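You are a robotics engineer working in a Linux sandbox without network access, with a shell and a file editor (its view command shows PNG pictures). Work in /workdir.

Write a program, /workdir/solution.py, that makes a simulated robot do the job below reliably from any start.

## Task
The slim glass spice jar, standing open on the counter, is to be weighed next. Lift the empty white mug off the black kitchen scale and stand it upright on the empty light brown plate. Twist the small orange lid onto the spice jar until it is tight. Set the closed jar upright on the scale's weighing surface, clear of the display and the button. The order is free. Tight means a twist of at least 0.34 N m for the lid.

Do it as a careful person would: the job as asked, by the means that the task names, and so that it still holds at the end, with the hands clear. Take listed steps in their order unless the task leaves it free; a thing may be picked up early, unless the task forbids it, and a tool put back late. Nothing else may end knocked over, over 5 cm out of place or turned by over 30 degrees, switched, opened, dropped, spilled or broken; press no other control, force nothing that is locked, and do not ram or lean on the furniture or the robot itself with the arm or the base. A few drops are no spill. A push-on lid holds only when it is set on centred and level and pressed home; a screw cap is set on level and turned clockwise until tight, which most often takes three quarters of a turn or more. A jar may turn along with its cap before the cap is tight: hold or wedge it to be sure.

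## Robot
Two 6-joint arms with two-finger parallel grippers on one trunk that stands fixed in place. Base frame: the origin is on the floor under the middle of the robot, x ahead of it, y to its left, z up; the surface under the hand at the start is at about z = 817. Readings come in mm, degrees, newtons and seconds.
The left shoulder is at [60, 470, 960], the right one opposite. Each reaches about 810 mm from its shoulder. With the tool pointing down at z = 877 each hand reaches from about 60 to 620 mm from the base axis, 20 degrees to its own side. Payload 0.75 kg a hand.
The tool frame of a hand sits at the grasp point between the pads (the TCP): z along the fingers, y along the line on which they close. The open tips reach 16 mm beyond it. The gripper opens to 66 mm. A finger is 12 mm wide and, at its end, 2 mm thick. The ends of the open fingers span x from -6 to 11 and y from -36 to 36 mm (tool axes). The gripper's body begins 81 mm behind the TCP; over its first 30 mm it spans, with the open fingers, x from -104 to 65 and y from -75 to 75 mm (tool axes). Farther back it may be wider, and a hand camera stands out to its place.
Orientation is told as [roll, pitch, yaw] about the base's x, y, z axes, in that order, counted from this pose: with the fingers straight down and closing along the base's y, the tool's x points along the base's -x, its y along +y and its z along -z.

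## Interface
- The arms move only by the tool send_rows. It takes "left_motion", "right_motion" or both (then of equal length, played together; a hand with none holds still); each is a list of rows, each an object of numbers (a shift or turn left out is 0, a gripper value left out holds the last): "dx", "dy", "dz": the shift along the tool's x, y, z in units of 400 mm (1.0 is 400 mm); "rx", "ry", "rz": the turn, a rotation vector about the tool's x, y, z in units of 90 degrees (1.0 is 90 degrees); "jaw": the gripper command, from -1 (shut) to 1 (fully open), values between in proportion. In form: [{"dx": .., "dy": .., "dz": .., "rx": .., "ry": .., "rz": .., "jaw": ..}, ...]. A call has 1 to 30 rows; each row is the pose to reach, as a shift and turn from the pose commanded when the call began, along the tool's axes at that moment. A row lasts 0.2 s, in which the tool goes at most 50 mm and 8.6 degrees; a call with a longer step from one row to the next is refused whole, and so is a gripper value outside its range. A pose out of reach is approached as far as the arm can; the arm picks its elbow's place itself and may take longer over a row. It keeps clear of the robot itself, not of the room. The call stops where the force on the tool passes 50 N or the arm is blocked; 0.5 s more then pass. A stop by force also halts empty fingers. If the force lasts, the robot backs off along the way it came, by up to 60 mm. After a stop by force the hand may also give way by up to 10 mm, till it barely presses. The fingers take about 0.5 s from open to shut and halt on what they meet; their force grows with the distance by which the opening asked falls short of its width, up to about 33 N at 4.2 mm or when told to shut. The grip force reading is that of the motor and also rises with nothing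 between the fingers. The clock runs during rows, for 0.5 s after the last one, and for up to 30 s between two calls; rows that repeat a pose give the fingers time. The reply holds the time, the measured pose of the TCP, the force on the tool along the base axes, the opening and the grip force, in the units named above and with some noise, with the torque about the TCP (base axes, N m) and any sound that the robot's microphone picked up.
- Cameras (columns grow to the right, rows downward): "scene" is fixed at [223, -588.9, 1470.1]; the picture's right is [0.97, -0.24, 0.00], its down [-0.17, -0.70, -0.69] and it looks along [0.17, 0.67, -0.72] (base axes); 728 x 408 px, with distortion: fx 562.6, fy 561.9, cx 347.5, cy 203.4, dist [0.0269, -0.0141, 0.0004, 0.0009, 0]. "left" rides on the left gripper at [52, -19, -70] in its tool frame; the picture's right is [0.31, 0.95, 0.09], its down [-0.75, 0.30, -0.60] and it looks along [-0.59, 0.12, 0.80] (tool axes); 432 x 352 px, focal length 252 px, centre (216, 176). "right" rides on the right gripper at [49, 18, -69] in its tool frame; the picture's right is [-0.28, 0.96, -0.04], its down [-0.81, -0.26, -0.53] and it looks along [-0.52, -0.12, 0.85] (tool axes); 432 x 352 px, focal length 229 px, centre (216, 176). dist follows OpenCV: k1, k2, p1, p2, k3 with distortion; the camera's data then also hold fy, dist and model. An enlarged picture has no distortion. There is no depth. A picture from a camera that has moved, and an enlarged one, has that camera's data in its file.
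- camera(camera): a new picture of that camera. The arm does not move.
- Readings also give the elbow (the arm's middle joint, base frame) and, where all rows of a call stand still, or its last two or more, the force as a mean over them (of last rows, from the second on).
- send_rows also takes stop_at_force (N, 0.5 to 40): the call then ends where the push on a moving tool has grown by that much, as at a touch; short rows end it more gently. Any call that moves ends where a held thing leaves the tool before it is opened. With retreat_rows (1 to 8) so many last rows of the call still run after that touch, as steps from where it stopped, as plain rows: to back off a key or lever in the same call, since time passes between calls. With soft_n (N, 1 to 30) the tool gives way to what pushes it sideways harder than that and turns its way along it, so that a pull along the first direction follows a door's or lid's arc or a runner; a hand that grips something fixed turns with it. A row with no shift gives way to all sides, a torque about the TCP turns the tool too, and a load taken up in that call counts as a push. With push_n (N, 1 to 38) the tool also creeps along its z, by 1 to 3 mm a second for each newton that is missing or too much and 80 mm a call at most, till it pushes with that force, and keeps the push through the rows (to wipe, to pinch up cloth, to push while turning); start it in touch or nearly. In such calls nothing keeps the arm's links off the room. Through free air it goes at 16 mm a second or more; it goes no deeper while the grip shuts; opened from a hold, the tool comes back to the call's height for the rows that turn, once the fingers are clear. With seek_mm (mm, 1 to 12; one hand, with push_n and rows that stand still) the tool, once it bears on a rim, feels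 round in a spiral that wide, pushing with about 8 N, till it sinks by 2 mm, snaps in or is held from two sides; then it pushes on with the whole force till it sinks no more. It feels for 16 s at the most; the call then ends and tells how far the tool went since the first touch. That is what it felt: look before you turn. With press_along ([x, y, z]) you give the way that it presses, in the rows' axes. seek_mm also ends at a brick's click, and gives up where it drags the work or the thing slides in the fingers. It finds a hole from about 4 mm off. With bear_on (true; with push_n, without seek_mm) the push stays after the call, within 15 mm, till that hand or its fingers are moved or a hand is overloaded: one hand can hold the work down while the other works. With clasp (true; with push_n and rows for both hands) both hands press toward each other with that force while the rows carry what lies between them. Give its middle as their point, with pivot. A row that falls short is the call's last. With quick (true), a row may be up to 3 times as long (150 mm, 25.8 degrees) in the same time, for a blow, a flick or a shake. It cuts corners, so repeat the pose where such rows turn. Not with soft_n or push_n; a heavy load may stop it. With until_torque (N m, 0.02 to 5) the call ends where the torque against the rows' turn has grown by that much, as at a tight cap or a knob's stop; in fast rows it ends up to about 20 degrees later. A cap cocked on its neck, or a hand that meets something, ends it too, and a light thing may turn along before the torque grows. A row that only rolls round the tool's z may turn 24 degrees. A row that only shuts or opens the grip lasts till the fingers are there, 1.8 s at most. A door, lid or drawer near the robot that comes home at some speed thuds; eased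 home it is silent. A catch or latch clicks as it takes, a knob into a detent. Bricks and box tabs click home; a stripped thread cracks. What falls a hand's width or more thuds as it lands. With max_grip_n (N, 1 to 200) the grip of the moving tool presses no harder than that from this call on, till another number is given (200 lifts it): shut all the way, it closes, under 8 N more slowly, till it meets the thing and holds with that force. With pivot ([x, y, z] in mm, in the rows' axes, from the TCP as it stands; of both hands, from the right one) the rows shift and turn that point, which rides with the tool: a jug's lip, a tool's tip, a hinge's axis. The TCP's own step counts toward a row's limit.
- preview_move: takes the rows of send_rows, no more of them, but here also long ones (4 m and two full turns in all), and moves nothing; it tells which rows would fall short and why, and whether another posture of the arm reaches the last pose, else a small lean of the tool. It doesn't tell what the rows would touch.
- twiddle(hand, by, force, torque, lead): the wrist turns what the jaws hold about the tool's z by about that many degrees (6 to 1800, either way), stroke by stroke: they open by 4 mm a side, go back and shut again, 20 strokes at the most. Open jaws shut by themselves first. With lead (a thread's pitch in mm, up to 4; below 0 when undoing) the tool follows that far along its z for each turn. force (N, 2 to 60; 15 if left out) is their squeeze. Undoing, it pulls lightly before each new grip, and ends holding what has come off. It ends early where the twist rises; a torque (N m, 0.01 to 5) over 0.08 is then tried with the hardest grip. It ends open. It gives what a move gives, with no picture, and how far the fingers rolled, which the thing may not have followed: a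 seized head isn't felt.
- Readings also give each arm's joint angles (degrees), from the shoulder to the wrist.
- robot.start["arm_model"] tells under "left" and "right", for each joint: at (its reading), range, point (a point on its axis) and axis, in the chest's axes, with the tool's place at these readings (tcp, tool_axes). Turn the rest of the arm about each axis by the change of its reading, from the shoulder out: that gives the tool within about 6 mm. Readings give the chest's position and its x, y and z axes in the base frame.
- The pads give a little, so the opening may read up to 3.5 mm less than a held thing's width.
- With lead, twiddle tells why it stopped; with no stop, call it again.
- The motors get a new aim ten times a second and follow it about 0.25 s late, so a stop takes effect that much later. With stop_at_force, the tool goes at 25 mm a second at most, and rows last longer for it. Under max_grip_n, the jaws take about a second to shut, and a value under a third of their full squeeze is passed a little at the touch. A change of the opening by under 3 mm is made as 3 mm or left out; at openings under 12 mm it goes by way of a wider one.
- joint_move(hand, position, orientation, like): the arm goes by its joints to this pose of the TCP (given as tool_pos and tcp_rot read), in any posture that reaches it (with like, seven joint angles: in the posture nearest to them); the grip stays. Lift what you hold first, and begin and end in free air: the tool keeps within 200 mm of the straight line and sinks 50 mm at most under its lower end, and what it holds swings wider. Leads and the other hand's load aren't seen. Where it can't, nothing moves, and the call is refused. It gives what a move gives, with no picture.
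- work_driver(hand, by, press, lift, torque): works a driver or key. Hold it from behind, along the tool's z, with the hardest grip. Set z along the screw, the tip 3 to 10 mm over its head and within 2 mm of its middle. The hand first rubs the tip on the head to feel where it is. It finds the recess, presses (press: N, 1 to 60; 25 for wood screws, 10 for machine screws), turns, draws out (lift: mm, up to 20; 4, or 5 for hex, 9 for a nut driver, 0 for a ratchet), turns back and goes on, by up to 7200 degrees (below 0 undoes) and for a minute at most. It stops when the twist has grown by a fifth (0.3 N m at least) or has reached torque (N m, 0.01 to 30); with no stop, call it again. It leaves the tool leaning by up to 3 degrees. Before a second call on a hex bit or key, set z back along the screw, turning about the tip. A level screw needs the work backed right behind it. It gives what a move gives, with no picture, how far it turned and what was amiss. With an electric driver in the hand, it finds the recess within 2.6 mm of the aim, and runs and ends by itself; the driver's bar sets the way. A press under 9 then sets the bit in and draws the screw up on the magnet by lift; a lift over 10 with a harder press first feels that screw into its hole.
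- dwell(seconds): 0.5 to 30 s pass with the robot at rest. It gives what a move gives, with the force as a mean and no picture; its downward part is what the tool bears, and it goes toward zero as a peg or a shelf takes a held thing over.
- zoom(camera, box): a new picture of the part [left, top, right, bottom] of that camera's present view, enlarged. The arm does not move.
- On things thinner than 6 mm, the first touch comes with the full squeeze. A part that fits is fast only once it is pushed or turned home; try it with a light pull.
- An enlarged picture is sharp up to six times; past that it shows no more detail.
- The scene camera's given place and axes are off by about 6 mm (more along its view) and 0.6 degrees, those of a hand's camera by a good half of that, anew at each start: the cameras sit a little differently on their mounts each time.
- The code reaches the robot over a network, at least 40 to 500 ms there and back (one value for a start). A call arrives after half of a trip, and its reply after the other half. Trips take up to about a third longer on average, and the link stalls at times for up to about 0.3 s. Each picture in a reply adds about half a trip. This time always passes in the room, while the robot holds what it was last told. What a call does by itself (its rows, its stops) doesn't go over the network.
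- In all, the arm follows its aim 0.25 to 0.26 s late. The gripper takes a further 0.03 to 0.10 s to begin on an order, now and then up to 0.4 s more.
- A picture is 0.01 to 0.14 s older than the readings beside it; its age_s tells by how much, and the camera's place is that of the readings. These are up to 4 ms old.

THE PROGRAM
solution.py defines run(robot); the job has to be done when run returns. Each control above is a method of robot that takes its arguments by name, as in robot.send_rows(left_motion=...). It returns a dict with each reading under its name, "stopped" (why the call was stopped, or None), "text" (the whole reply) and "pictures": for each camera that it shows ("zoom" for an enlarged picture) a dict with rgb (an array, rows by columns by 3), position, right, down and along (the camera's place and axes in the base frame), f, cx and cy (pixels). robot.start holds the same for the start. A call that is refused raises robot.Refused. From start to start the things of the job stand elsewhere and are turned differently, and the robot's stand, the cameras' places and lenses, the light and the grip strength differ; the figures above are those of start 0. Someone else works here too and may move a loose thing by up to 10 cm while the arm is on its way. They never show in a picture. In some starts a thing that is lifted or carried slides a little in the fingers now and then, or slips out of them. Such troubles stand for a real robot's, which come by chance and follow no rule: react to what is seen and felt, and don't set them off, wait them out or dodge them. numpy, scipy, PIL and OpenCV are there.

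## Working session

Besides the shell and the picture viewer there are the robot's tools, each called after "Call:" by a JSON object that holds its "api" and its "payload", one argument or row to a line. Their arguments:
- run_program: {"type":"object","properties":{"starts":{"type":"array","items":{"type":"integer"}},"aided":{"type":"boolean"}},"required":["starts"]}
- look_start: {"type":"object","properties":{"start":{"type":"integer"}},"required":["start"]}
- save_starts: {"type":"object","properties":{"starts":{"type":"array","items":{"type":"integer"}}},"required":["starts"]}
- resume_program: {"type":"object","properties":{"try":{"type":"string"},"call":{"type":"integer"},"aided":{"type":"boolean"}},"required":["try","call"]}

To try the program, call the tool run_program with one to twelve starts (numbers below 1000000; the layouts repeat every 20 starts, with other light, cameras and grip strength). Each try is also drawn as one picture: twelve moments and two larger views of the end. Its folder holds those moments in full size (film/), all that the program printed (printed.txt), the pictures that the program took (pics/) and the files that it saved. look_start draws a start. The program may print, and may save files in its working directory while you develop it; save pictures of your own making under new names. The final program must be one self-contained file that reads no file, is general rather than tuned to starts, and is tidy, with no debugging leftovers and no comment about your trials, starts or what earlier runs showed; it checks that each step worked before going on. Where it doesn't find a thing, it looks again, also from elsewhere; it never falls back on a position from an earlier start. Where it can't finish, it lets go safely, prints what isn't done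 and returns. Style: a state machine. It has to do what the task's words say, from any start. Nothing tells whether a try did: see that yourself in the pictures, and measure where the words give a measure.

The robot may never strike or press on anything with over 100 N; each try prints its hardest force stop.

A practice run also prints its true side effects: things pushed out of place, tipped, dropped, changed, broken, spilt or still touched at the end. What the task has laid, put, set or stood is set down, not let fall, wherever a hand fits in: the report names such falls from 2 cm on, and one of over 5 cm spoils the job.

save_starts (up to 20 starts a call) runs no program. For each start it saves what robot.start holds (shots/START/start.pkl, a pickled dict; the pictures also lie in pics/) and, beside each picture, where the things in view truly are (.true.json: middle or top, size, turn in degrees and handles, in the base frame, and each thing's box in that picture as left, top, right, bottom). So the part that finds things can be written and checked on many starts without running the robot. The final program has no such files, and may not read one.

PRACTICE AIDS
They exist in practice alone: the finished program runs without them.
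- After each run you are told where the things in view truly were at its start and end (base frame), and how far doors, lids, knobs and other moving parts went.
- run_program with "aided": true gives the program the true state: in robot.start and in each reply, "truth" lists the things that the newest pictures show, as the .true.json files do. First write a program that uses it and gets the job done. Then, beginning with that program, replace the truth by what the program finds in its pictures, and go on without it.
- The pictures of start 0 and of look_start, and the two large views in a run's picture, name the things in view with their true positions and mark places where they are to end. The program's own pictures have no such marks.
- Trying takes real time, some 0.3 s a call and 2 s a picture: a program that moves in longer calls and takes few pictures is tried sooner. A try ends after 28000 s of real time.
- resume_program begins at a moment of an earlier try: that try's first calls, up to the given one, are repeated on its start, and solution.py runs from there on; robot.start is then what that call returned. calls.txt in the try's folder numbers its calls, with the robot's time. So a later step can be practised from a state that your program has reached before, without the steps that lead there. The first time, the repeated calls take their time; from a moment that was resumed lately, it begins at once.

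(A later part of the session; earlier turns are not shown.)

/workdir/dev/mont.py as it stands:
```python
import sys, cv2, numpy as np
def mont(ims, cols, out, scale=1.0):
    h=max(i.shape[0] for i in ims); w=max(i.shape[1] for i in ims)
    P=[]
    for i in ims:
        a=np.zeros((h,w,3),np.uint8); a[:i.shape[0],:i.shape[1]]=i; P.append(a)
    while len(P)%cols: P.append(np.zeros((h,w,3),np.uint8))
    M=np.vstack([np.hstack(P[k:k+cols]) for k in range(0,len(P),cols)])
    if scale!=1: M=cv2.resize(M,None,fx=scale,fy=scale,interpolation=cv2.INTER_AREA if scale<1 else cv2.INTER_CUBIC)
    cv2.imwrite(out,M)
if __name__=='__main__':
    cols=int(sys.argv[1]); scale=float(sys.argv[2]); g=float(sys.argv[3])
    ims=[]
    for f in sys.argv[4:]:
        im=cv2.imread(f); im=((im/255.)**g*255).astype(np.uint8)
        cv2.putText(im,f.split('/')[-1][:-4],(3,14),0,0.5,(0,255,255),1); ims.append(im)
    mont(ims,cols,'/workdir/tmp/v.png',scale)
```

Call:
{"api": "run_program", "payload": {
  "starts": [20,21,22,23,24,25,26,28,29,32,34,35],
  "aided": true
}}

```text
start 20: the program ran to its end; ended at 49 s after 32 calls; force stops 0; side effects: none; picture: runs/013_start20/film.png
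truly, at the start (base frame, mm): enamel mug middle [462.0, 23.0, 875.0], turned 89.0 degrees; plate top [423.0, 279.0, 825.0], turned -76.0 degrees; spice jar middle [377.0, -167.0, 867.0], turned -56.0 degrees; kitchen scale tare button middle [357.0, -46.0, 836.0], slid to -0.0 (shut 0.0, open 2.0); kitchen scale middle [444.0, 8.0, 826.0], turned -91.0 degrees; plate middle [423.0, 279.0, 828.0], turned -76.0 degrees; lid middle [497.0, -238.0, 826.0], turned 61.0 degrees
truly, at the end (base frame, mm): enamel mug middle [462.0, 23.0, 875.0], turned 89.0 degrees; plate top [423.0, 279.0, 825.0], turned -76.0 degrees; spice jar middle [377.0, -167.0, 867.0], turned -56.0 degrees; kitchen scale pan top [461.0, 8.0, 835.0], turned -91.0 degrees; lid middle [497.0, -238.0, 826.0], turned 61.0 degrees; kitchen scale tare button middle [357.0, -46.0, 836.0], slid to -0.0 (shut 0.0, open 2.0); plate middle [423.0, 279.0, 828.0], turned -76.0 degrees; kitchen scale middle [444.0, 8.0, 826.0], turned -91.0 degrees; enamel mug middle [636.0, -253.0, 857.0], turned 150.0 degrees; teaspoon middle [653.0, -84.0, 824.0], turned 124.0 degrees; measuring jug middle [610.0, 481.0, 889.0], turned -34.0 degrees; enamel mug middle [641.0, -378.0, 857.0], turned -140.0 degrees; toaster browning dial middle [723.0, -123.0, 855.0], turned to 100.0 degrees (shut 0.0, open 250.0); toaster cancel button middle [727.0, -63.0, 855.0], slid to -0.0 (shut 0.0, open 2.0); utensil drawer middle [541.0, -184.0, 633.0], slid to 0.0 (shut 0.0, open 380.0); toaster lever middle [833.0, -94.0, 943.0], slid to -0.0 (shut 0.0, open 76.0)
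truly, parts that move: kitchen scale tare button slides from 0 (shut) to 2 (open) mm: -0 at the start, -0 to -0 on the way, -0 at the end; toaster browning dial turns from 0 (shut) to 250 (open) degrees: 100 at the start, 100 to 100 on the way, 100 at the end; toaster cancel button slides from 0 (shut) to 2 (open) mm: -0 at the start, -0 to -0 on the way, -0 at the end; right hob knob turns from 0 (shut) to 175 (open) degrees: 0 at the start, 0 to 0 on the way, 0 at the end; timer dial turns from 0 (shut) to 355 (open) degrees: 0 at the start, 0 to 0 on the way, 0 at the end; toaster lever slides from 0 (shut) to 76 (open) mm: -0 at the start, -0 to -0 on the way, -0 at the end; utensil drawer slides from 0 (shut) to 380 (open) mm: 0 at the start, 0 to 0 on the way, 0 at the end; kettle switch turns from 0 (shut) to 14 (open) degrees: 0 at the start, 0 to 0 on the way, 0 at the end

start 21: the program ran to its end; ended at 37 s after 32 calls; force stops 0; side effects: none; picture: runs/013_start21/film.png
truly, at the start (base frame, mm): enamel mug middle [431.0, 58.0, 871.0], turned 107.0 degrees; plate top [429.0, 298.0, 822.0], turned 84.0 degrees; spice jar middle [386.0, -122.0, 863.0], turned -92.0 degrees; lid middle [463.0, -171.0, 822.0], turned 137.0 degrees; kitchen scale tare button middle [353.0, -40.0, 832.0], slid to -0.0 (shut 0.0, open 2.0); kitchen scale middle [418.0, 38.0, 822.0], turned -73.0 degrees; enamel mug middle [649.0, -212.0, 853.0], turned 154.0 degrees; teaspoon middle [621.0, -69.0, 820.0], turned 123.0 degrees; plate middle [429.0, 298.0, 825.0], turned 84.0 degrees; enamel mug middle [662.0, -337.0, 853.0], turned -136.0 degrees; toaster browning dial middle [727.0, -77.0, 851.0], turned to 100.0 degrees (shut 0.0, open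 250.0); utensil drawer middle [549.0, -149.0, 629.0], slid to 0.0 (shut 0.0, open 380.0); toaster cancel button middle [727.0, -17.0, 851.0], slid to -0.0 (shut 0.0, open 2.0)
truly, at the end (base frame, mm): enamel mug middle [431.0, 58.0, 871.0], turned 107.0 degrees; plate top [429.0, 298.0, 822.0], turned 84.0 degrees; spice jar middle [386.0, -122.0, 863.0], turned -92.0 degrees; kitchen scale pan top [435.0, 44.0, 831.0], turned -73.0 degrees; lid middle [463.0, -171.0, 822.0], turned 137.0 degrees; kitchen scale tare button middle [353.0, -40.0, 832.0], slid to -0.0 (shut 0.0, open 2.0); plate middle [429.0, 298.0, 825.0], turned 84.0 degrees; kitchen scale middle [418.0, 38.0, 822.0], turned -73.0 degrees; teaspoon middle [621.0, -69.0, 820.0], turned 123.0 degrees; enamel mug middle [649.0, -212.0, 853.0], turned 154.0 degrees; measuring jug middle [579.0, 541.0, 885.0], turned -27.0 degrees; toaster browning dial middle [727.0, -77.0, 851.0], turned to 100.0 degrees (shut 0.0, open 250.0); enamel mug middle [662.0, -337.0, 853.0], turned -136.0 degrees; utensil drawer middle [549.0, -149.0, 629.0], slid to 0.0 (shut 0.0, open 380.0); toaster lever middle [834.0, -40.0, 939.0], slid to -0.0 (shut 0.0, open 76.0); kettle switch middle [840.0, -184.0, 851.0], turned to 0.0 degrees (shut 0.0, open 14.0)
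truly, parts that move: kitchen scale tare button slides from 0 (shut) to 2 (open) mm: -0 at the start, -0 to -0 on the way, -0 at the end; toaster browning dial turns from 0 (shut) to 250 (open) degrees: 100 at the start, 100 to 100 on the way, 100 at the end; utensil drawer slides from 0 (shut) to 380 (open) mm: 0 at the start, 0 to 0 on the way, 0 at the end; toaster cancel button slides from 0 (shut) to 2 (open) mm: -0 at the start, -0 to -0 on the way, -0 at the end; timer dial turns from 0 (shut) to 355 (open) degrees: 0 at the start, 0 to 0 on the way, 0 at the end; right hob knob turns from 0 (shut) to 175 (open) degrees: 0 at the start, 0 to 0 on the way, 0 at the end; toaster lever slides from 0 (shut) to 76 (open) mm: -0 at the start, -0 to -0 on the way, -0 at the end; kettle switch turns from 0 (shut) to 14 (open) degrees: 0 at the start, 0 to 0 on the way, 0 at the end

start 22: the program ran to its end; ended at 37 s after 32 calls; force stops 0; side effects: none; picture: runs/013_start22/film.png
truly, at the start (base frame, mm): enamel mug middle [431.0, 98.0, 883.0], turned 100.0 degrees; plate top [450.0, 285.0, 833.0], turned -108.0 degrees; spice jar middle [332.0, -99.0, 875.0], turned 40.0 degrees; kitchen scale pan top [433.0, 83.0, 843.0], turned -80.0 degrees; lid middle [423.0, -79.0, 834.0], turned 126.0 degrees; kitchen scale tare button middle [340.0, 11.0, 844.0], slid to -0.0 (shut 0.0, open 2.0); kitchen scale middle [415.0, 80.0, 834.0], turned -80.0 degrees; plate middle [450.0, 285.0, 836.0], turned -108.0 degrees; teaspoon middle [572.0, -43.0, 832.0], turned 46.0 degrees; enamel mug middle [634.0, -139.0, 865.0], turned 157.0 degrees; enamel mug middle [654.0, -262.0, 865.0], turned -133.0 degrees; dish brush middle [421.0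, -558.0, 844.0], turned 108.0 degrees; toaster browning dial middle [705.0, 1.0, 863.0], turned to 100.0 degrees (shut 0.0, open 250.0); utensil drawer middle [531.0, -82.0, 641.0], slid to 0.0 (shut 0.0, open 380.0)
truly, at the end (base frame, mm): enamel mug middle [431.0, 98.0, 883.0], turned 100.0 degrees; plate top [450.0, 285.0, 833.0], turned -108.0 degrees; spice jar middle [332.0, -99.0, 875.0], turned 40.0 degrees; lid middle [423.0, -79.0, 834.0], turned 126.0 degrees; kitchen scale tare button middle [340.0, 11.0, 844.0], slid to -0.0 (shut 0.0, open 2.0); plate middle [450.0, 285.0, 836.0], turned -108.0 degrees; kitchen scale middle [415.0, 80.0, 834.0], turned -80.0 degrees; teaspoon middle [572.0, -43.0, 832.0], turned 46.0 degrees; measuring jug middle [566.0, 573.0, 897.0], turned -86.0 degrees; toaster browning dial middle [705.0, 1.0, 863.0], turned to 100.0 degrees (shut 0.0, open 250.0); toaster cancel button middle [701.0, 61.0, 863.0], slid to -0.0 (shut 0.0, open 2.0); timer dial middle [736.0, 355.0, 872.0], turned to 0.0 degrees (shut 0.0, open 355.0); kitchen timer middle [736.0, 355.0, 842.0], turned -134.0 degrees; right hob knob middle [666.0, 610.0, 840.0], turned to 0.0 degrees (shut 0.0, open 175.0)
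truly, parts that move: kitchen scale tare button slides from 0 (shut) to 2 (open) mm: -0 at the start, -0 to -0 on the way, -0 at the end; toaster browning dial turns from 0 (shut) to 250 (open) degrees: 100 at the start, 100 to 100 on the way, 100 at the end; utensil drawer slides from 0 (shut) to 380 (open) mm: 0 at the start, 0 to 0 on the way, 0 at the end; timer dial turns from 0 (shut) to 355 (open) degrees: 0 at the start, 0 to 0 on the way, 0 at the end; toaster cancel button slides from 0 (shut) to 2 (open) mm: -0 at the start, -0 to -0 on the way, -0 at the end; right hob knob turns from 0 (shut) to 175 (open) degrees: 0 at the start, 0 to 0 on the way, 0 at the end; toaster lever slides from 0 (shut) to 76 (open) mm: -0 at the start, -0 to -0 on the way, -0 at the end; kettle switch turns from 0 (shut) to 14 (open) degrees: 0 at the start, 0 to 0 on the way, 0 at the end

start 23: the program ran to its end; ended at 47 s after 32 calls; force stops 0; side effects: none; picture: runs/013_start23/film.png
truly, at the start (base frame, mm): enamel mug middle [442.0, -50.0, 885.0], turned 75.0 degrees; plate top [533.0, 205.0, 836.0], turned -117.0 degrees; spice jar middle [330.0, -174.0, 877.0], turned -164.0 degrees; kitchen scale tare button middle [323.0, -91.0, 846.0], slid to -0.0 (shut 0.0, open 2.0); kitchen scale middle [421.0, -60.0, 836.0], turned -105.0 degrees; lid middle [433.0, -245.0, 836.0], turned 125.0 degrees; plate middle [533.0, 205.0, 839.0], turned -117.0 degrees; enamel mug middle [601.0, -295.0, 867.0], turned 146.0 degrees; enamel mug middle [597.0, -420.0, 867.0], turned -144.0 degrees
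truly, at the end (base frame, mm): enamel mug middle [442.0, -50.0, 885.0], turned 75.0 degrees; plate top [533.0, 205.0, 836.0], turned -117.0 degrees; spice jar middle [330.0, -174.0, 877.0], turned -164.0 degrees; kitchen scale tare button middle [323.0, -91.0, 846.0], slid to -0.0 (shut 0.0, open 2.0); lid middle [433.0, -245.0, 836.0], turned 125.0 degrees; kitchen scale middle [421.0, -60.0, 836.0], turned -105.0 degrees; plate middle [533.0, 205.0, 839.0], turned -117.0 degrees; teaspoon middle [587.0, -174.0, 834.0], turned 45.0 degrees; enamel mug middle [601.0, -295.0, 867.0], turned 146.0 degrees; measuring jug middle [693.0, 452.0, 900.0], turned -49.0 degrees; timer dial middle [758.0, 221.0, 875.0], turned to 0.0 degrees (shut 0.0, open 355.0); toaster browning dial middle [696.0, -172.0, 865.0], turned to 100.0 degrees (shut 0.0, open 250.0); kitchen timer middle [758.0, 221.0, 844.0], turned -57.0 degrees; enamel mug middle [597.0, -420.0, 867.0], turned -144.0 degrees; toaster lever middle [807.0, -150.0, 953.0], slid to -0.0 (shut 0.0, open 76.0)
truly, parts that move: kitchen scale tare button slides from 0 (shut) to 2 (open) mm: -0 at the start, -0 to -0 on the way, -0 at the end; toaster browning dial turns from 0 (shut) to 250 (open) degrees: 100 at the start, 100 to 100 on the way, 100 at the end; kettle lid turns from 0 (shut) to 82 (open) degrees: -0 at the start, -0 to -0 on the way, -0 at the end; toaster lever slides from 0 (shut) to 76 (open) mm: -0 at the start, -0 to -0 on the way, -0 at the end; utensil drawer slides from 0 (shut) to 380 (open) mm: 0 at the start, 0 to 0 on the way, 0 at the end; timer dial turns from 0 (shut) to 355 (open) degrees: 0 at the start, 0 to 0 on the way, 0 at the end; right hob knob turns from 0 (shut) to 175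 (open) degrees: 0 at the start, 0 to 0 on the way, 0 at the end; toaster cancel button slides from 0 (shut) to 2 (open) mm: -0 at the start, -0 to -0 on the way, -0 at the end

start 24: the program ran to its end; ended at 33 s after 32 calls; force stops 0; side effects: none; picture: runs/013_start24/film.png
truly, at the start (base frame, mm): enamel mug middle [427.0, 40.0, 869.0], turned 82.0 degrees; plate top [444.0, 279.0, 820.0], turned 176.0 degrees; spice jar middle [308.0, -101.0, 861.0], turned 17.0 degrees; lid middle [409.0, -105.0, 820.0], turned 53.0 degrees; kitchen scale tare button middle [315.0, -16.0, 830.0], slid to -0.0 (shut 0.0, open 2.0); kitchen scale middle [407.0, 27.0, 820.0], turned -98.0 degrees; teaspoon middle [584.0, -66.0, 818.0], turned 144.0 degrees; enamel mug middle [577.0, -217.0, 851.0], turned 146.0 degrees; plate middle [444.0, 279.0, 823.0], turned 176.0 degrees; enamel mug middle [574.0, -342.0, 851.0], turned -144.0 degrees; toaster browning dial middle [673.0, -93.0, 849.0], turned to 100.0 degrees (shut 0.0, open 250.0); toaster cancel button middle [680.0, -34.0, 849.0], slid to -0.0 (shut 0.0, open 2.0); utensil drawer middle [486.0, -142.0, 627.0], slid to 0.0 (shut 0.0, open 380.0)
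truly, at the end (base frame, mm): enamel mug middle [427.0, 40.0, 869.0], turned 82.0 degrees; plate top [444.0, 279.0, 820.0], turned 176.0 degrees; spice jar middle [308.0, -101.0, 861.0], turned 17.0 degrees; lid middle [409.0, -105.0, 820.0], turned 53.0 degrees; kitchen scale tare button middle [315.0, -16.0, 830.0], slid to -0.0 (shut 0.0, open 2.0); plate middle [444.0, 279.0, 823.0], turned 176.0 degrees; kitchen scale middle [407.0, 27.0, 820.0], turned -98.0 degrees; teaspoon middle [584.0, -66.0, 818.0], turned 144.0 degrees; enamel mug middle [577.0, -217.0, 851.0], turned 146.0 degrees; measuring jug middle [636.0, 513.0, 883.0], turned -51.0 degrees; toaster browning dial middle [673.0, -93.0, 849.0], turned to 100.0 degrees (shut 0.0, open 250.0); enamel mug middle [574.0, -342.0, 851.0], turned -144.0 degrees; toaster cancel button middle [680.0, -34.0, 849.0], slid to -0.0 (shut 0.0, open 2.0); utensil drawer middle [486.0, -142.0, 627.0], slid to 0.0 (shut 0.0, open 380.0); toaster lever middle [784.0, -71.0, 937.0], slid to -0.0 (shut 0.0, open 76.0)
truly, parts that move: kitchen scale tare button slides from 0 (shut) to 2 (open) mm: -0 at the start, -0 to -0 on the way, -0 at the end; toaster browning dial turns from 0 (shut) to 250 (open) degrees: 100 at the start, 100 to 100 on the way, 100 at the end; toaster cancel button slides from 0 (shut) to 2 (open) mm: -0 at the start, -0 to -0 on the way, -0 at the end; utensil drawer slides from 0 (shut) to 380 (open) mm: 0 at the start, 0 to 0 on the way, 0 at the end; kettle switch turns from 0 (shut) to 14 (open) degrees: 0 at the start, 0 to 0 on the way, 0 at the end; timer dial turns from 0 (shut) to 355 (open) degrees: 0 at the start, 0 to 0 on the way, 0 at the end; right hob knob turns from 0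 (shut) to 175 (open) degrees: 0 at the start, 0 to 0 on the way, 0 at the end; toaster lever slides from 0 (shut) to 76 (open) mm: -0 at the start, -0 to -0 on the way, -0 at the end

start 25: the program ran to its end; ended at 49 s after 32 calls; force stops 0; side effects: none; picture: runs/013_start25/film.png
truly, at the start (base frame, mm): enamel mug middle [442.0, 47.0, 869.0], turned 85.0 degrees; plate top [488.0, 231.0, 819.0], turned -95.0 degrees; spice jar middle [370.0, -100.0, 861.0], turned -108.0 degrees; kitchen scale pan top [441.0, 32.0, 829.0], turned -95.0 degrees; kitchen scale tare button middle [333.0, -14.0, 830.0], slid to -0.0 (shut 0.0, open 2.0); lid middle [476.0, -189.0, 820.0], turned 33.0 degrees; kitchen scale middle [423.0, 34.0, 820.0], turned -95.0 degrees; teaspoon middle [595.0, -99.0, 818.0], turned 46.0 degrees; enamel mug middle [609.0, -223.0, 851.0], turned 148.0 degrees; plate middle [488.0, 231.0, 822.0], turned -95.0 degrees; enamel mug middle [609.0, -349.0, 851.0], turned -142.0 degrees; toaster browning dial middle [701.0, -97.0, 849.0], turned to 100.0 degrees (shut 0.0, open 250.0); toaster cancel button middle [708.0, -37.0, 849.0], slid to -0.0 (shut 0.0, open 2.0); utensil drawer middle [516.0, -150.0, 627.0], slid to 0.0 (shut 0.0, open 380.0)
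truly, at the end (base frame, mm): enamel mug middle [442.0, 47.0, 869.0], turned 85.0 degrees; plate top [488.0, 231.0, 819.0], turned -95.0 degrees; spice jar middle [370.0, -100.0, 861.0], turned -108.0 degrees; kitchen scale pan top [441.0, 32.0, 829.0], turned -95.0 degrees; kitchen scale tare button middle [333.0, -14.0, 830.0], slid to -0.0 (shut 0.0, open 2.0); lid middle [476.0, -189.0, 820.0], turned 33.0 degrees; plate middle [488.0, 231.0, 822.0], turned -95.0 degrees; kitchen scale middle [423.0, 34.0, 820.0], turned -95.0 degrees; teaspoon middle [595.0, -99.0, 818.0], turned 46.0 degrees; enamel mug middle [609.0, -223.0, 851.0], turned 148.0 degrees; toaster browning dial middle [701.0, -97.0, 849.0], turned to 100.0 degrees (shut 0.0, open 250.0); toaster cancel button middle [708.0, -37.0, 849.0], slid to -0.0 (shut 0.0, open 2.0); enamel mug middle [609.0, -349.0, 851.0], turned -142.0 degrees; utensil drawer middle [516.0, -150.0, 627.0], slid to 0.0 (shut 0.0, open 380.0); timer dial middle [741.0, 292.0, 858.0], turned to 0.0 degrees (shut 0.0, open 355.0); kitchen timer middle [741.0, 292.0, 828.0], turned -67.0 degrees
truly, parts that move: kitchen scale tare button slides from 0 (shut) to 2 (open) mm: -0 at the start, -0 to -0 on the way, -0 at the end; toaster browning dial turns from 0 (shut) to 250 (open) degrees: 100 at the start, 100 to 100 on the way, 100 at the end; toaster cancel button slides from 0 (shut) to 2 (open) mm: -0 at the start, -0 to -0 on the way, -0 at the end; utensil drawer slides from 0 (shut) to 380 (open) mm: 0 at the start, 0 to 0 on the way, 0 at the end; tap spout turns from 0 (shut) to 60 (open) degrees: 0 at the start, 0 to 0 on the way, 0 at the end; kettle lid turns from 0 (shut) to 82 (open) degrees: -0 at the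 start, -0 to -0 on the way, -0 at the end; timer dial turns from 0 (shut) to 355 (open) degrees: 0 at the start, 0 to 0 on the way, 0 at the end; right hob knob turns from 0 (shut) to 175 (open) degrees: 0 at the start, 0 to 0 on the way, 0 at the end

start 26: the program ran to its end; ended at 39 s after 32 calls; force stops 0; side effects: none; picture: runs/013_start26/film.png
truly, at the start (base frame, mm): enamel mug middle [442.0, 88.0, 880.0], turned 91.0 degrees; plate top [491.0, 293.0, 831.0], turned 144.0 degrees; spice jar middle [355.0, -80.0, 872.0], turned -92.0 degrees; kitchen scale middle [425.0, 73.0, 831.0], turned -89.0 degrees; kitchen scale tare button middle [339.0, 17.0, 841.0], slid to -0.0 (shut 0.0, open 2.0); plate middle [491.0, 293.0, 834.0], turned 144.0 degrees; lid middle [530.0, -108.0, 831.0], turned 113.0 degrees; teaspoon middle [633.0, -6.0, 829.0], turned 57.0 degrees; toaster cancel button middle [706.0, 46.0, 860.0], slid to -0.0 (shut 0.0, open 2.0); timer dial middle [712.0, 352.0, 870.0], turned to 0.0 degrees (shut 0.0, open 355.0); kitchen timer middle [712.0, 352.0, 839.0], turned -127.0 degrees; enamel mug middle [637.0, -153.0, 862.0], turned 156.0 degrees; toaster browning dial middle [709.0, -14.0, 860.0], turned to 100.0 degrees (shut 0.0, open 250.0)
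truly, at the end (base frame, mm): enamel mug middle [442.0, 88.0, 880.0], turned 91.0 degrees; plate top [491.0, 293.0, 831.0], turned 144.0 degrees; spice jar middle [355.0, -80.0, 872.0], turned -92.0 degrees; kitchen scale pan top [443.0, 73.0, 840.0], turned -89.0 degrees; kitchen scale tare button middle [339.0, 17.0, 841.0], slid to -0.0 (shut 0.0, open 2.0); plate middle [491.0, 293.0, 834.0], turned 144.0 degrees; lid middle [530.0, -108.0, 831.0], turned 113.0 degrees; kitchen scale middle [425.0, 73.0, 831.0], turned -89.0 degrees; enamel mug middle [637.0, -153.0, 862.0], turned 156.0 degrees; measuring jug middle [505.0, 614.0, 895.0], turned -39.0 degrees; teaspoon middle [633.0, -6.0, 829.0], turned 57.0 degrees; timer dial middle [712.0, 352.0, 870.0], turned to 0.0 degrees (shut 0.0, open 355.0); kitchen timer middle [712.0, 352.0, 839.0], turned -127.0 degrees; enamel mug middle [656.0, -276.0, 862.0], turned -134.0 degrees; toaster browning dial middle [709.0, -14.0, 860.0], turned to 100.0 degrees (shut 0.0, open 250.0); toaster cancel button middle [706.0, 46.0, 860.0], slid to -0.0 (shut 0.0, open 2.0)
truly, parts that move: kitchen scale tare button slides from 0 (shut) to 2 (open) mm: -0 at the start, -0 to -0 on the way, -0 at the end; toaster cancel button slides from 0 (shut) to 2 (open) mm: -0 at the start, -0 to -0 on the way, -0 at the end; timer dial turns from 0 (shut) to 355 (open) degrees: 0 at the start, 0 to 0 on the way, 0 at the end; toaster browning dial turns from 0 (shut) to 250 (open) degrees: 100 at the start, 100 to 100 on the way, 100 at the end; tap spout turns from 0 (shut) to 60 (open) degrees: 0 at the start, 0 to 0 on the way, 0 at the end; right hob knob turns from 0 (shut) to 175 (open) degrees: 0 at the start, 0 to 0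 on the way, 0 at the end; toaster lever slides from 0 (shut) to 76 (open) mm: -0 at the start, -0 to -0 on the way, -0 at the end; utensil drawer slides from 0 (shut) to 380 (open) mm: 0 at the start, 0 to 0 on the way, 0 at the end

start 28: the program ran to its end; ended at 33 s after 32 calls; force stops 0; side effects: none; picture: runs/013_start28/film.png
truly, at the start (base frame, mm): enamel mug middle [477.0, -31.0, 885.0], turned 68.0 degrees; plate top [560.0, 154.0, 836.0], turned -5.0 degrees; spice jar middle [385.0, -185.0, 877.0], turned 66.0 degrees; kitchen scale tare button middle [354.0, -56.0, 846.0], slid to -0.0 (shut 0.0, open 2.0); kitchen scale middle [455.0, -38.0, 836.0], turned -112.0 degrees; plate middle [560.0, 154.0, 839.0], turned -5.0 degrees; lid middle [550.0, -227.0, 836.0], turned 119.0 degrees; enamel mug middle [646.0, -309.0, 867.0], turned 145.0 degrees; teaspoon middle [644.0, -148.0, 834.0], turned 36.0 degrees; enamel mug middle [641.0, -434.0, 867.0], turned -145.0 degrees
truly, at the end (base frame, mm): enamel mug middle [477.0, -31.0, 885.0], turned 68.0 degrees; plate top [560.0, 154.0, 836.0], turned -5.0 degrees; spice jar middle [385.0, -185.0, 877.0], turned 66.0 degrees; lid middle [550.0, -227.0, 836.0], turned 119.0 degrees; plate middle [560.0, 154.0, 839.0], turned -5.0 degrees; kitchen scale tare button middle [354.0, -56.0, 846.0], slid to -0.0 (shut 0.0, open 2.0); kitchen scale middle [455.0, -38.0, 836.0], turned -112.0 degrees; teaspoon middle [644.0, -148.0, 834.0], turned 36.0 degrees; enamel mug middle [646.0, -309.0, 867.0], turned 145.0 degrees; measuring jug middle [694.0, 412.0, 900.0], turned -82.0 degrees; toaster browning dial middle [743.0, -186.0, 865.0], turned to 100.0 degrees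 (shut 0.0, open 250.0); enamel mug middle [641.0, -434.0, 867.0], turned -145.0 degrees; toaster cancel button middle [752.0, -126.0, 865.0], slid to -0.0 (shut 0.0, open 2.0); timer dial middle [827.0, 188.0, 875.0], turned to 0.0 degrees (shut 0.0, open 355.0); kitchen timer middle [827.0, 188.0, 844.0], turned -152.0 degrees; toaster lever middle [855.0, -165.0, 953.0], slid to -0.0 (shut 0.0, open 76.0)
truly, parts that move: kitchen scale tare button slides from 0 (shut) to 2 (open) mm: -0 at the start, -0 to -0 on the way, -0 at the end; utensil drawer slides from 0 (shut) to 380 (open) mm: 0 at the start, 0 to 0 on the way, 0 at the end; toaster browning dial turns from 0 (shut) to 250 (open) degrees: 100 at the start, 100 to 100 on the way, 100 at the end; timer dial turns from 0 (shut) to 355 (open) degrees: 0 at the start, 0 to 0 on the way, 0 at the end; right hob knob turns from 0 (shut) to 175 (open) degrees: 0 at the start, 0 to 0 on the way, 0 at the end; toaster cancel button slides from 0 (shut) to 2 (open) mm: -0 at the start, -0 to -0 on the way, -0 at the end; toaster lever slides from 0 (shut) to 76 (open) mm: -0 at the start, -0 to -0 on the way, -0 at the end; kettle switch turns from 0 (shut) to 14 (open) degrees: 0 at the start, 0 to 0 on the way, 0 at the end

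start 29: the program ran to its end; ended at 45 s after 32 calls; force stops 0; side effects: spare mug was dragged, not carried; picture: runs/013_start29/film.png
truly, at the start (base frame, mm): enamel mug middle [444.0, 27.0, 880.0], turned 84.0 degrees; plate top [373.0, 296.0, 831.0], turned 170.0 degrees; spice jar middle [392.0, -138.0, 872.0], turned -1.0 degrees; kitchen scale tare button middle [334.0, -33.0, 841.0], slid to -0.0 (shut 0.0, open 2.0); kitchen scale middle [425.0, 14.0, 831.0], turned -96.0 degrees; plate middle [373.0, 296.0, 834.0], turned 170.0 degrees; lid middle [543.0, -134.0, 831.0], turned 52.0 degrees; teaspoon middle [637.0, -61.0, 829.0], turned 151.0 degrees; enamel mug middle [645.0, -236.0, 862.0], turned 153.0 degrees
truly, at the end (base frame, mm): enamel mug middle [383.0, 15.0, 880.0], turned 84.0 degrees; plate top [373.0, 296.0, 831.0], turned 170.0 degrees; spice jar middle [392.0, -138.0, 872.0], turned -1.0 degrees; kitchen scale pan top [443.0, 12.0, 840.0], turned -96.0 degrees; lid middle [543.0, -134.0, 831.0], turned 52.0 degrees; plate middle [373.0, 296.0, 834.0], turned 170.0 degrees; kitchen scale tare button middle [334.0, -33.0, 841.0], slid to -0.0 (shut 0.0, open 2.0); kitchen scale middle [425.0, 14.0, 831.0], turned -96.0 degrees; teaspoon middle [637.0, -61.0, 829.0], turned 151.0 degrees; measuring jug middle [550.0, 508.0, 895.0], turned -37.0 degrees; toaster browning dial middle [726.0, -102.0, 860.0], turned to 100.0 degrees (shut 0.0, open 250.0); toaster cancel button middle [727.0, -42.0, 860.0], slid to -0.0 (shut 0.0, open 2.0); utensil drawer middle [546.0, -171.0, 638.0], slid to 0.0 (shut 0.0, open 380.0)
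truly, parts that move: kitchen scale tare button slides from 0 (shut) to 2 (open) mm: -0 at the start, -0 to -0 on the way, -0 at the end; timer dial turns from 0 (shut) to 355 (open) degrees: 0 at the start, 0 to 0 on the way, 0 at the end; right hob knob turns from 0 (shut) to 175 (open) degrees: 0 at the start, 0 to 0 on the way, 0 at the end; toaster cancel button slides from 0 (shut) to 2 (open) mm: -0 at the start, -0 to -0 on the way, -0 at the end; toaster browning dial turns from 0 (shut) to 250 (open) degrees: 100 at the start, 100 to 100 on the way, 100 at the end; utensil drawer slides from 0 (shut) to 380 (open) mm: 0 at the start, 0 to 0 on the way, 0 at the end; toaster lever slides from 0 (shut) to 76 (open) mm: -0 at the start, -0 to -0 on the way, -0 at the end; kettle switch turns from 0 (shut) to 14 (open) degrees: 0 at the start, 0 to 0 on the way, 0 at the end
the right arm cannot reach [ 553. -188.  972.]

start 32: the program ran to its end; ended at 39 s after 32 calls; force stops 0; side effects: none; picture: runs/013_start32/film.png
truly, at the start (base frame, mm): enamel mug middle [419.0, 74.0, 874.0], turned 98.0 degrees; plate top [359.0, 333.0, 825.0], turned -132.0 degrees; spice jar middle [405.0, -68.0, 866.0], turned -30.0 degrees; kitchen scale tare button middle [326.0, -10.0, 836.0], slid to -0.0 (shut 0.0, open 2.0); kitchen scale middle [404.0, 56.0, 825.0], turned -82.0 degrees; plate middle [359.0, 333.0, 828.0], turned -132.0 degrees; lid middle [520.0, -89.0, 825.0], turned 152.0 degrees; teaspoon middle [583.0, -1.0, 824.0], turned 106.0 degrees; enamel mug middle [635.0, -145.0, 856.0], turned 157.0 degrees
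truly, at the end (base frame, mm): enamel mug middle [419.0, 74.0, 874.0], turned 98.0 degrees; plate top [359.0, 333.0, 825.0], turned -132.0 degrees; spice jar middle [405.0, -68.0, 866.0], turned -30.0 degrees; lid middle [520.0, -89.0, 825.0], turned 152.0 degrees; kitchen scale tare button middle [326.0, -10.0, 836.0], slid to -0.0 (shut 0.0, open 2.0); plate middle [359.0, 333.0, 828.0], turned -132.0 degrees; kitchen scale middle [404.0, 56.0, 825.0], turned -82.0 degrees; teaspoon middle [583.0, -1.0, 824.0], turned 106.0 degrees; enamel mug middle [635.0, -145.0, 856.0], turned 157.0 degrees; toaster browning dial middle [706.0, -6.0, 854.0], turned to 100.0 degrees (shut 0.0, open 250.0); toaster cancel button middle [702.0, 54.0, 854.0], slid to -0.0 (shut 0.0, open 2.0); measuring jug middle [553.0, 569.0, 889.0], turned -18.0 degrees; toaster lever middle [811.0, 37.0, 943.0], slid to -0.0 (shut 0.0, open 76.0); toaster middle [841.0, 41.0, 911.0], turned -83.0 degrees
truly, parts that move: kitchen scale tare button slides from 0 (shut) to 2 (open) mm: -0 at the start, -0 to -0 on the way, -0 at the end; timer dial turns from 0 (shut) to 355 (open) degrees: 0 at the start, 0 to 0 on the way, 0 at the end; toaster cancel button slides from 0 (shut) to 2 (open) mm: -0 at the start, -0 to -0 on the way, -0 at the end; right hob knob turns from 0 (shut) to 175 (open) degrees: 0 at the start, 0 to 0 on the way, 0 at the end; toaster browning dial turns from 0 (shut) to 250 (open) degrees: 100 at the start, 100 to 100 on the way, 100 at the end; utensil drawer slides from 0 (shut) to 380 (open) mm: 0 at the start, 0 to 0 on the way, 0 at the end; toaster lever slides from 0 (shut) to 76 (open) mm: -0 at the start, -0 to -0 on the way, -0 at the end; kettle switch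 turns from 0 (shut) to 14 (open) degrees: 0 at the start, 0 to 0 on the way, 0 at the end

start 34: the program ran to its end; ended at 49 s after 32 calls; force stops 0; side effects: none; picture: runs/013_start34/film.png
truly, at the start (base frame, mm): enamel mug middle [408.0, -35.0, 887.0], turned 85.0 degrees; plate top [366.0, 180.0, 838.0], turned 79.0 degrees; spice jar middle [278.0, -186.0, 879.0], turned -40.0 degrees; kitchen scale tare button middle [298.0, -95.0, 849.0], slid to -0.0 (shut 0.0, open 2.0); kitchen scale middle [389.0, -49.0, 838.0], turned -95.0 degrees; plate middle [366.0, 180.0, 841.0], turned 79.0 degrees; lid middle [444.0, -256.0, 838.0], turned 55.0 degrees; teaspoon middle [548.0, -79.0, 837.0], turned 79.0 degrees; enamel mug middle [577.0, -288.0, 869.0], turned 148.0 degrees
truly, at the end (base frame, mm): enamel mug middle [408.0, -35.0, 887.0], turned 85.0 degrees; plate top [366.0, 180.0, 838.0], turned 79.0 degrees; spice jar middle [278.0, -186.0, 879.0], turned -40.0 degrees; kitchen scale tare button middle [298.0, -95.0, 849.0], slid to -0.0 (shut 0.0, open 2.0); plate middle [366.0, 180.0, 841.0], turned 79.0 degrees; lid middle [444.0, -256.0, 838.0], turned 55.0 degrees; kitchen scale middle [389.0, -49.0, 838.0], turned -95.0 degrees; teaspoon middle [548.0, -79.0, 837.0], turned 79.0 degrees; enamel mug middle [577.0, -288.0, 869.0], turned 148.0 degrees; enamel mug middle [576.0, -413.0, 869.0], turned -142.0 degrees; utensil drawer middle [484.0, -215.0, 646.0], slid to 0.0 (shut 0.0, open 380.0); toaster browning dial middle [669.0, -162.0, 867.0], turned to 100.0 degrees (shut 0.0, open 250.0); toaster cancel button middle [675.0, -102.0, 867.0], slid to -0.0 (shut 0.0, open 2.0); measuring jug middle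 [592.0, 435.0, 902.0], turned -124.0 degrees
truly, parts that move: kitchen scale tare button slides from 0 (shut) to 2 (open) mm: -0 at the start, -0 to -0 on the way, -0 at the end; toaster browning dial turns from 0 (shut) to 250 (open) degrees: 100 at the start, 100 to 100 on the way, 100 at the end; toaster cancel button slides from 0 (shut) to 2 (open) mm: -0 at the start, -0 to -0 on the way, -0 at the end; kettle switch turns from 0 (shut) to 14 (open) degrees: 0 at the start, 0 to 0 on the way, 0 at the end; kettle lid turns from 0 (shut) to 82 (open) degrees: -0 at the start, -0 to -0 on the way, -0 at the end; toaster lever slides from 0 (shut) to 76 (open) mm: -0 at the start, -0 to -0 on the way, -0 at the end; timer dial turns from 0 (shut) to 355 (open) degrees: 0 at the start, 0 to 0 on the way, 0 at the end; right hob knob turns from 0 (shut) to 175 (open) degrees: 0 at the start, 0 to 0 on the way, 0 at the end

start 35: the program ran to its end; ended at 46 s after 32 calls; force stops 0; side effects: spare mug was dragged, not carried; picture: runs/013_start35/film.png
truly, at the start (base frame, mm): enamel mug middle [478.0, -5.0, 887.0], turned 90.0 degrees; plate top [527.0, 235.0, 838.0], turned 13.0 degrees; spice jar middle [349.0, -147.0, 879.0], turned 119.0 degrees; kitchen scale pan top [478.0, -20.0, 847.0], turned -90.0 degrees; lid middle [445.0, -191.0, 838.0], turned 83.0 degrees; kitchen scale tare button middle [374.0, -74.0, 848.0], slid to -0.0 (shut 0.0, open 2.0); kitchen scale middle [460.0, -20.0, 838.0], turned -90.0 degrees; enamel mug middle [639.0, -252.0, 869.0], turned 146.0 degrees; plate middle [527.0, 235.0, 841.0], turned 13.0 degrees; enamel mug middle [634.0, -377.0, 869.0], turned -144.0 degrees
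truly, at the end (base frame, mm): enamel mug middle [410.0, -15.0, 887.0], turned 90.0 degrees; plate top [527.0, 235.0, 838.0], turned 13.0 degrees; spice jar middle [349.0, -147.0, 879.0], turned 119.0 degrees; kitchen scale pan top [478.0, -20.0, 847.0], turned -90.0 degrees; kitchen scale tare button middle [374.0, -74.0, 848.0], slid to -0.0 (shut 0.0, open 2.0); lid middle [445.0, -191.0, 838.0], turned 83.0 degrees; plate middle [527.0, 235.0, 841.0], turned 13.0 degrees; kitchen scale middle [460.0, -20.0, 838.0], turned -90.0 degrees; measuring jug middle [639.0, 506.0, 902.0], turned -52.0 degrees; teaspoon middle [651.0, -70.0, 836.0], turned 76.0 degrees; toaster browning dial middle [734.0, -128.0, 867.0], turned to 100.0 degrees (shut 0.0, open 250.0); utensil drawer middle [548.0, -176.0, 645.0], slid to 0.0 (shut 0.0, open 380.0); timer dial middle [801.0, 213.0, 877.0], turned to 0.0 degrees (shut 0.0, open 355.0); kitchen timer middle [801.0, 213.0, 847.0], turned -140.0 degrees; right hob knob middle [813.0, 477.0, 845.0], turned to 0.0 degrees (shut 0.0, open 175.0)
truly, parts that move: kitchen scale tare button slides from 0 (shut) to 2 (open) mm: -0 at the start, -0 to -0 on the way, -0 at the end; toaster browning dial turns from 0 (shut) to 250 (open) degrees: 100 at the start, 100 to 100 on the way, 100 at the end; toaster cancel button slides from 0 (shut) to 2 (open) mm: -0 at the start, -0 to -0 on the way, -0 at the end; kettle lid turns from 0 (shut) to 82 (open) degrees: -0 at the start, -0 to -0 on the way, -0 at the end; utensil drawer slides from 0 (shut) to 380 (open) mm: 0 at the start, 0 to 0 on the way, 0 at the end; timer dial turns from 0 (shut) to 355 (open) degrees: 0 at the start, 0 to 0 on the way, 0 at the end; toaster lever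 slides from 0 (shut) to 76 (open) mm: -0 at the start, -0 to -0 on the way, -0 at the end; kettle switch turns from 0 (shut) to 14 (open) degrees: 0 at the start, 0 to 0 on the way, 0 at the end
```

```bash
cd /workdir; cd dev; python3 -c "
import pickle,numpy as np
for s in (29,35):
    L=pickle.load(open(f'../runs/013_start{s}/log.pkl','rb')); last=None
    for i,(n,kw,r) in enumerate(L):
        if 'left_tool_pos' in r: last=r
        for t in r.get('truth',[]):
            if t['name']=='enamel mug' and t['centre'][0]<560 and n!='send_rows' and 8<i<22: print(s,i,kw.get('camera'),t['centre'],last['t'],last['left_tool_pos'],last['left_ft_force'])
"; cd ..; python3 dev/mont.py 5 0.75 1 $(ls runs/013_start29/pics/*.png | grep -v -e scene -e zoom -e 000_)
```

```text
29 9 right [444.0, 27.0, 880.0] 10.7 [273.6, 97.5, 1073.7] [5.5, -9.5, 6.6]
29 11 left [444.0, 27.0, 880.0] 13.7 [300.7, 170.5, 1049.9] [9.4, -13.9, 5.5]
29 13 left [444.0, 27.0, 880.0] 16.6 [270.4, 290.0, 1049.0] [9.7, -9.0, 2.3]
29 15 left [444.0, 27.0, 880.0] 20.8 [449.4, 300.1, 1050.8] [-15.0, 5.9, -7.2]
29 17 left [444.0, 27.0, 880.0] 23.8 [396.0, 66.3, 994.6] [-10.1, 13.5, -2.2]
29 19 left [383.0, 15.0, 880.0] 25.7 [401.3, -4.6, 963.0] [-5.6, 9.3, 1.8]
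29 21 left [383.0, 15.0, 880.0] 28.1 [315.9, -85.5, 1024.6] [-6.1, 20.5, -4.2]
35 9 right [478.0, -5.0, 887.0] 10.9 [279.9, 80.4, 1089.7] [4.3, -6.2, 6.5]
35 11 left [478.0, -5.0, 887.0] 14.0 [300.0, 170.6, 1050.3] [9.1, -14.0, 5.7]
35 13 left [478.0, -5.0, 887.0] 16.9 [270.3, 289.1, 1049.7] [9.1, -9.1, 3.6]
35 15 left [478.0, -5.0, 887.0] 21.2 [448.9, 300.1, 1051.2] [-15.0, 5.8, -7.3]
35 17 left [478.0, -5.0, 887.0] 24.3 [433.3, 35.6, 1002.9] [-13.3, 15.7, -4.6]
35 19 left [410.0, -15.0, 887.0] 26.2 [436.5, -39.3, 966.4] [-12.3, 18.6, -2.1]
35 21 left [410.0, -15.0, 887.0] 29.1 [274.4, -93.8, 1028.6] [-1.9, 12.6, -4.0]
```

View /workdir/tmp/v.png

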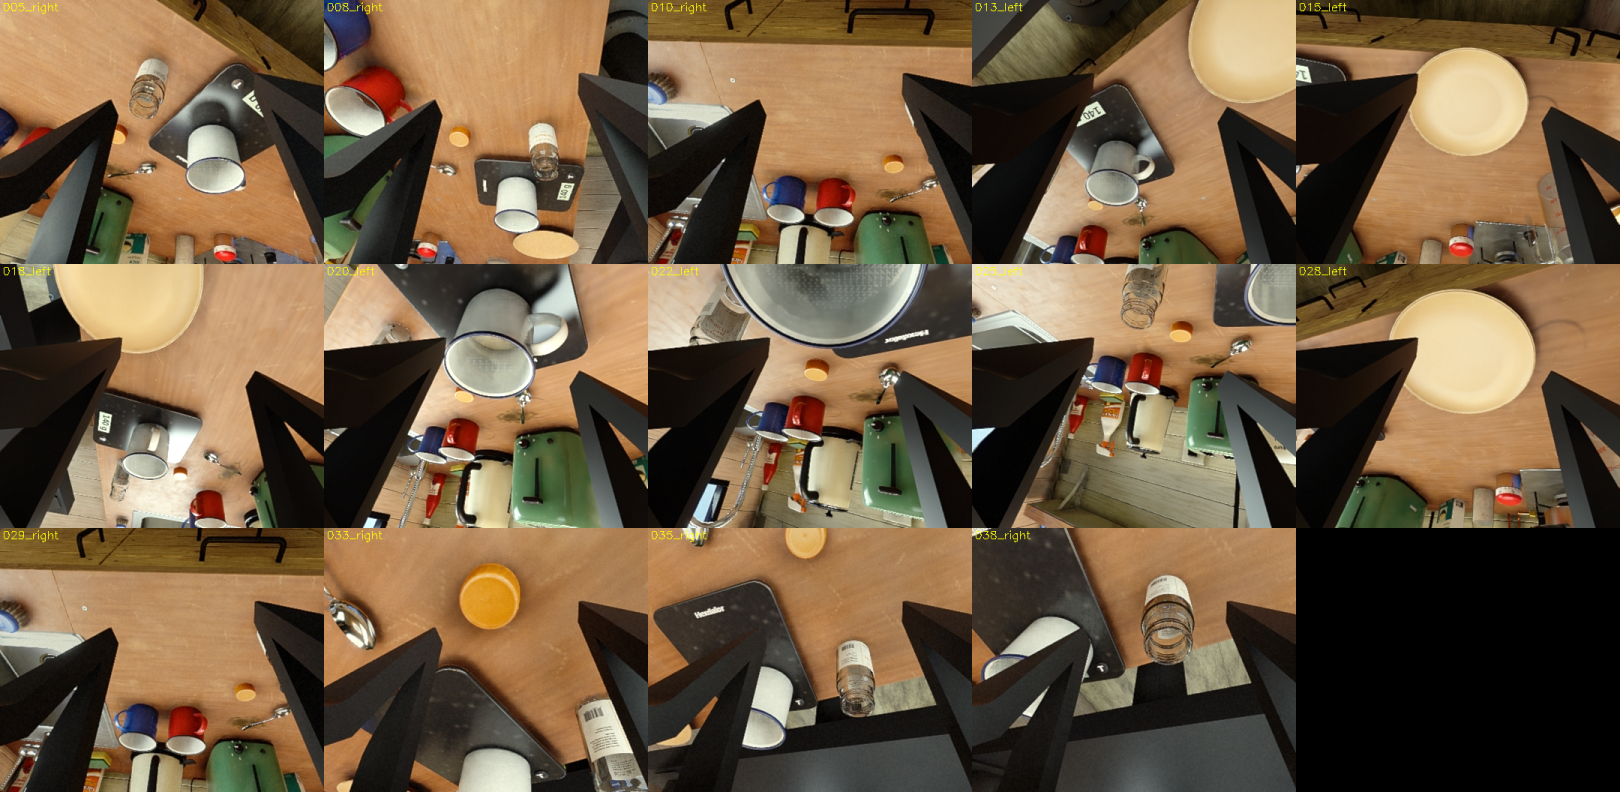

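```bash
cd /workdir/dev && python3 -c "
import pickle,numpy as np,cv2
from mont import mont
ims=[[],[]]
for s in (20,21,22,23,24,25,26,28,29,32,34,35):
    L=pickle.load(open(f'../runs/013_start{s}/log.pkl','rb'))
    Z=[r['pictures']['zoom']['rgb'][:,:,::-1] for n,kw,r in L if n=='zoom']
    ims[0].append(Z[0][30:380,364-130:364+130]); ims[1].append(cv2.resize(Z[1][40:370,364-165:364+165],(130,130),interpolation=cv2.INTER_AREA))
A=np.vstack([np.hstack(ims[0][:6]),np.hstack(ims[0][6:]),np.hstack(ims[1])]); cv2.imwrite('../tmp/v.png',A)
"
```

```text
(no output)
```

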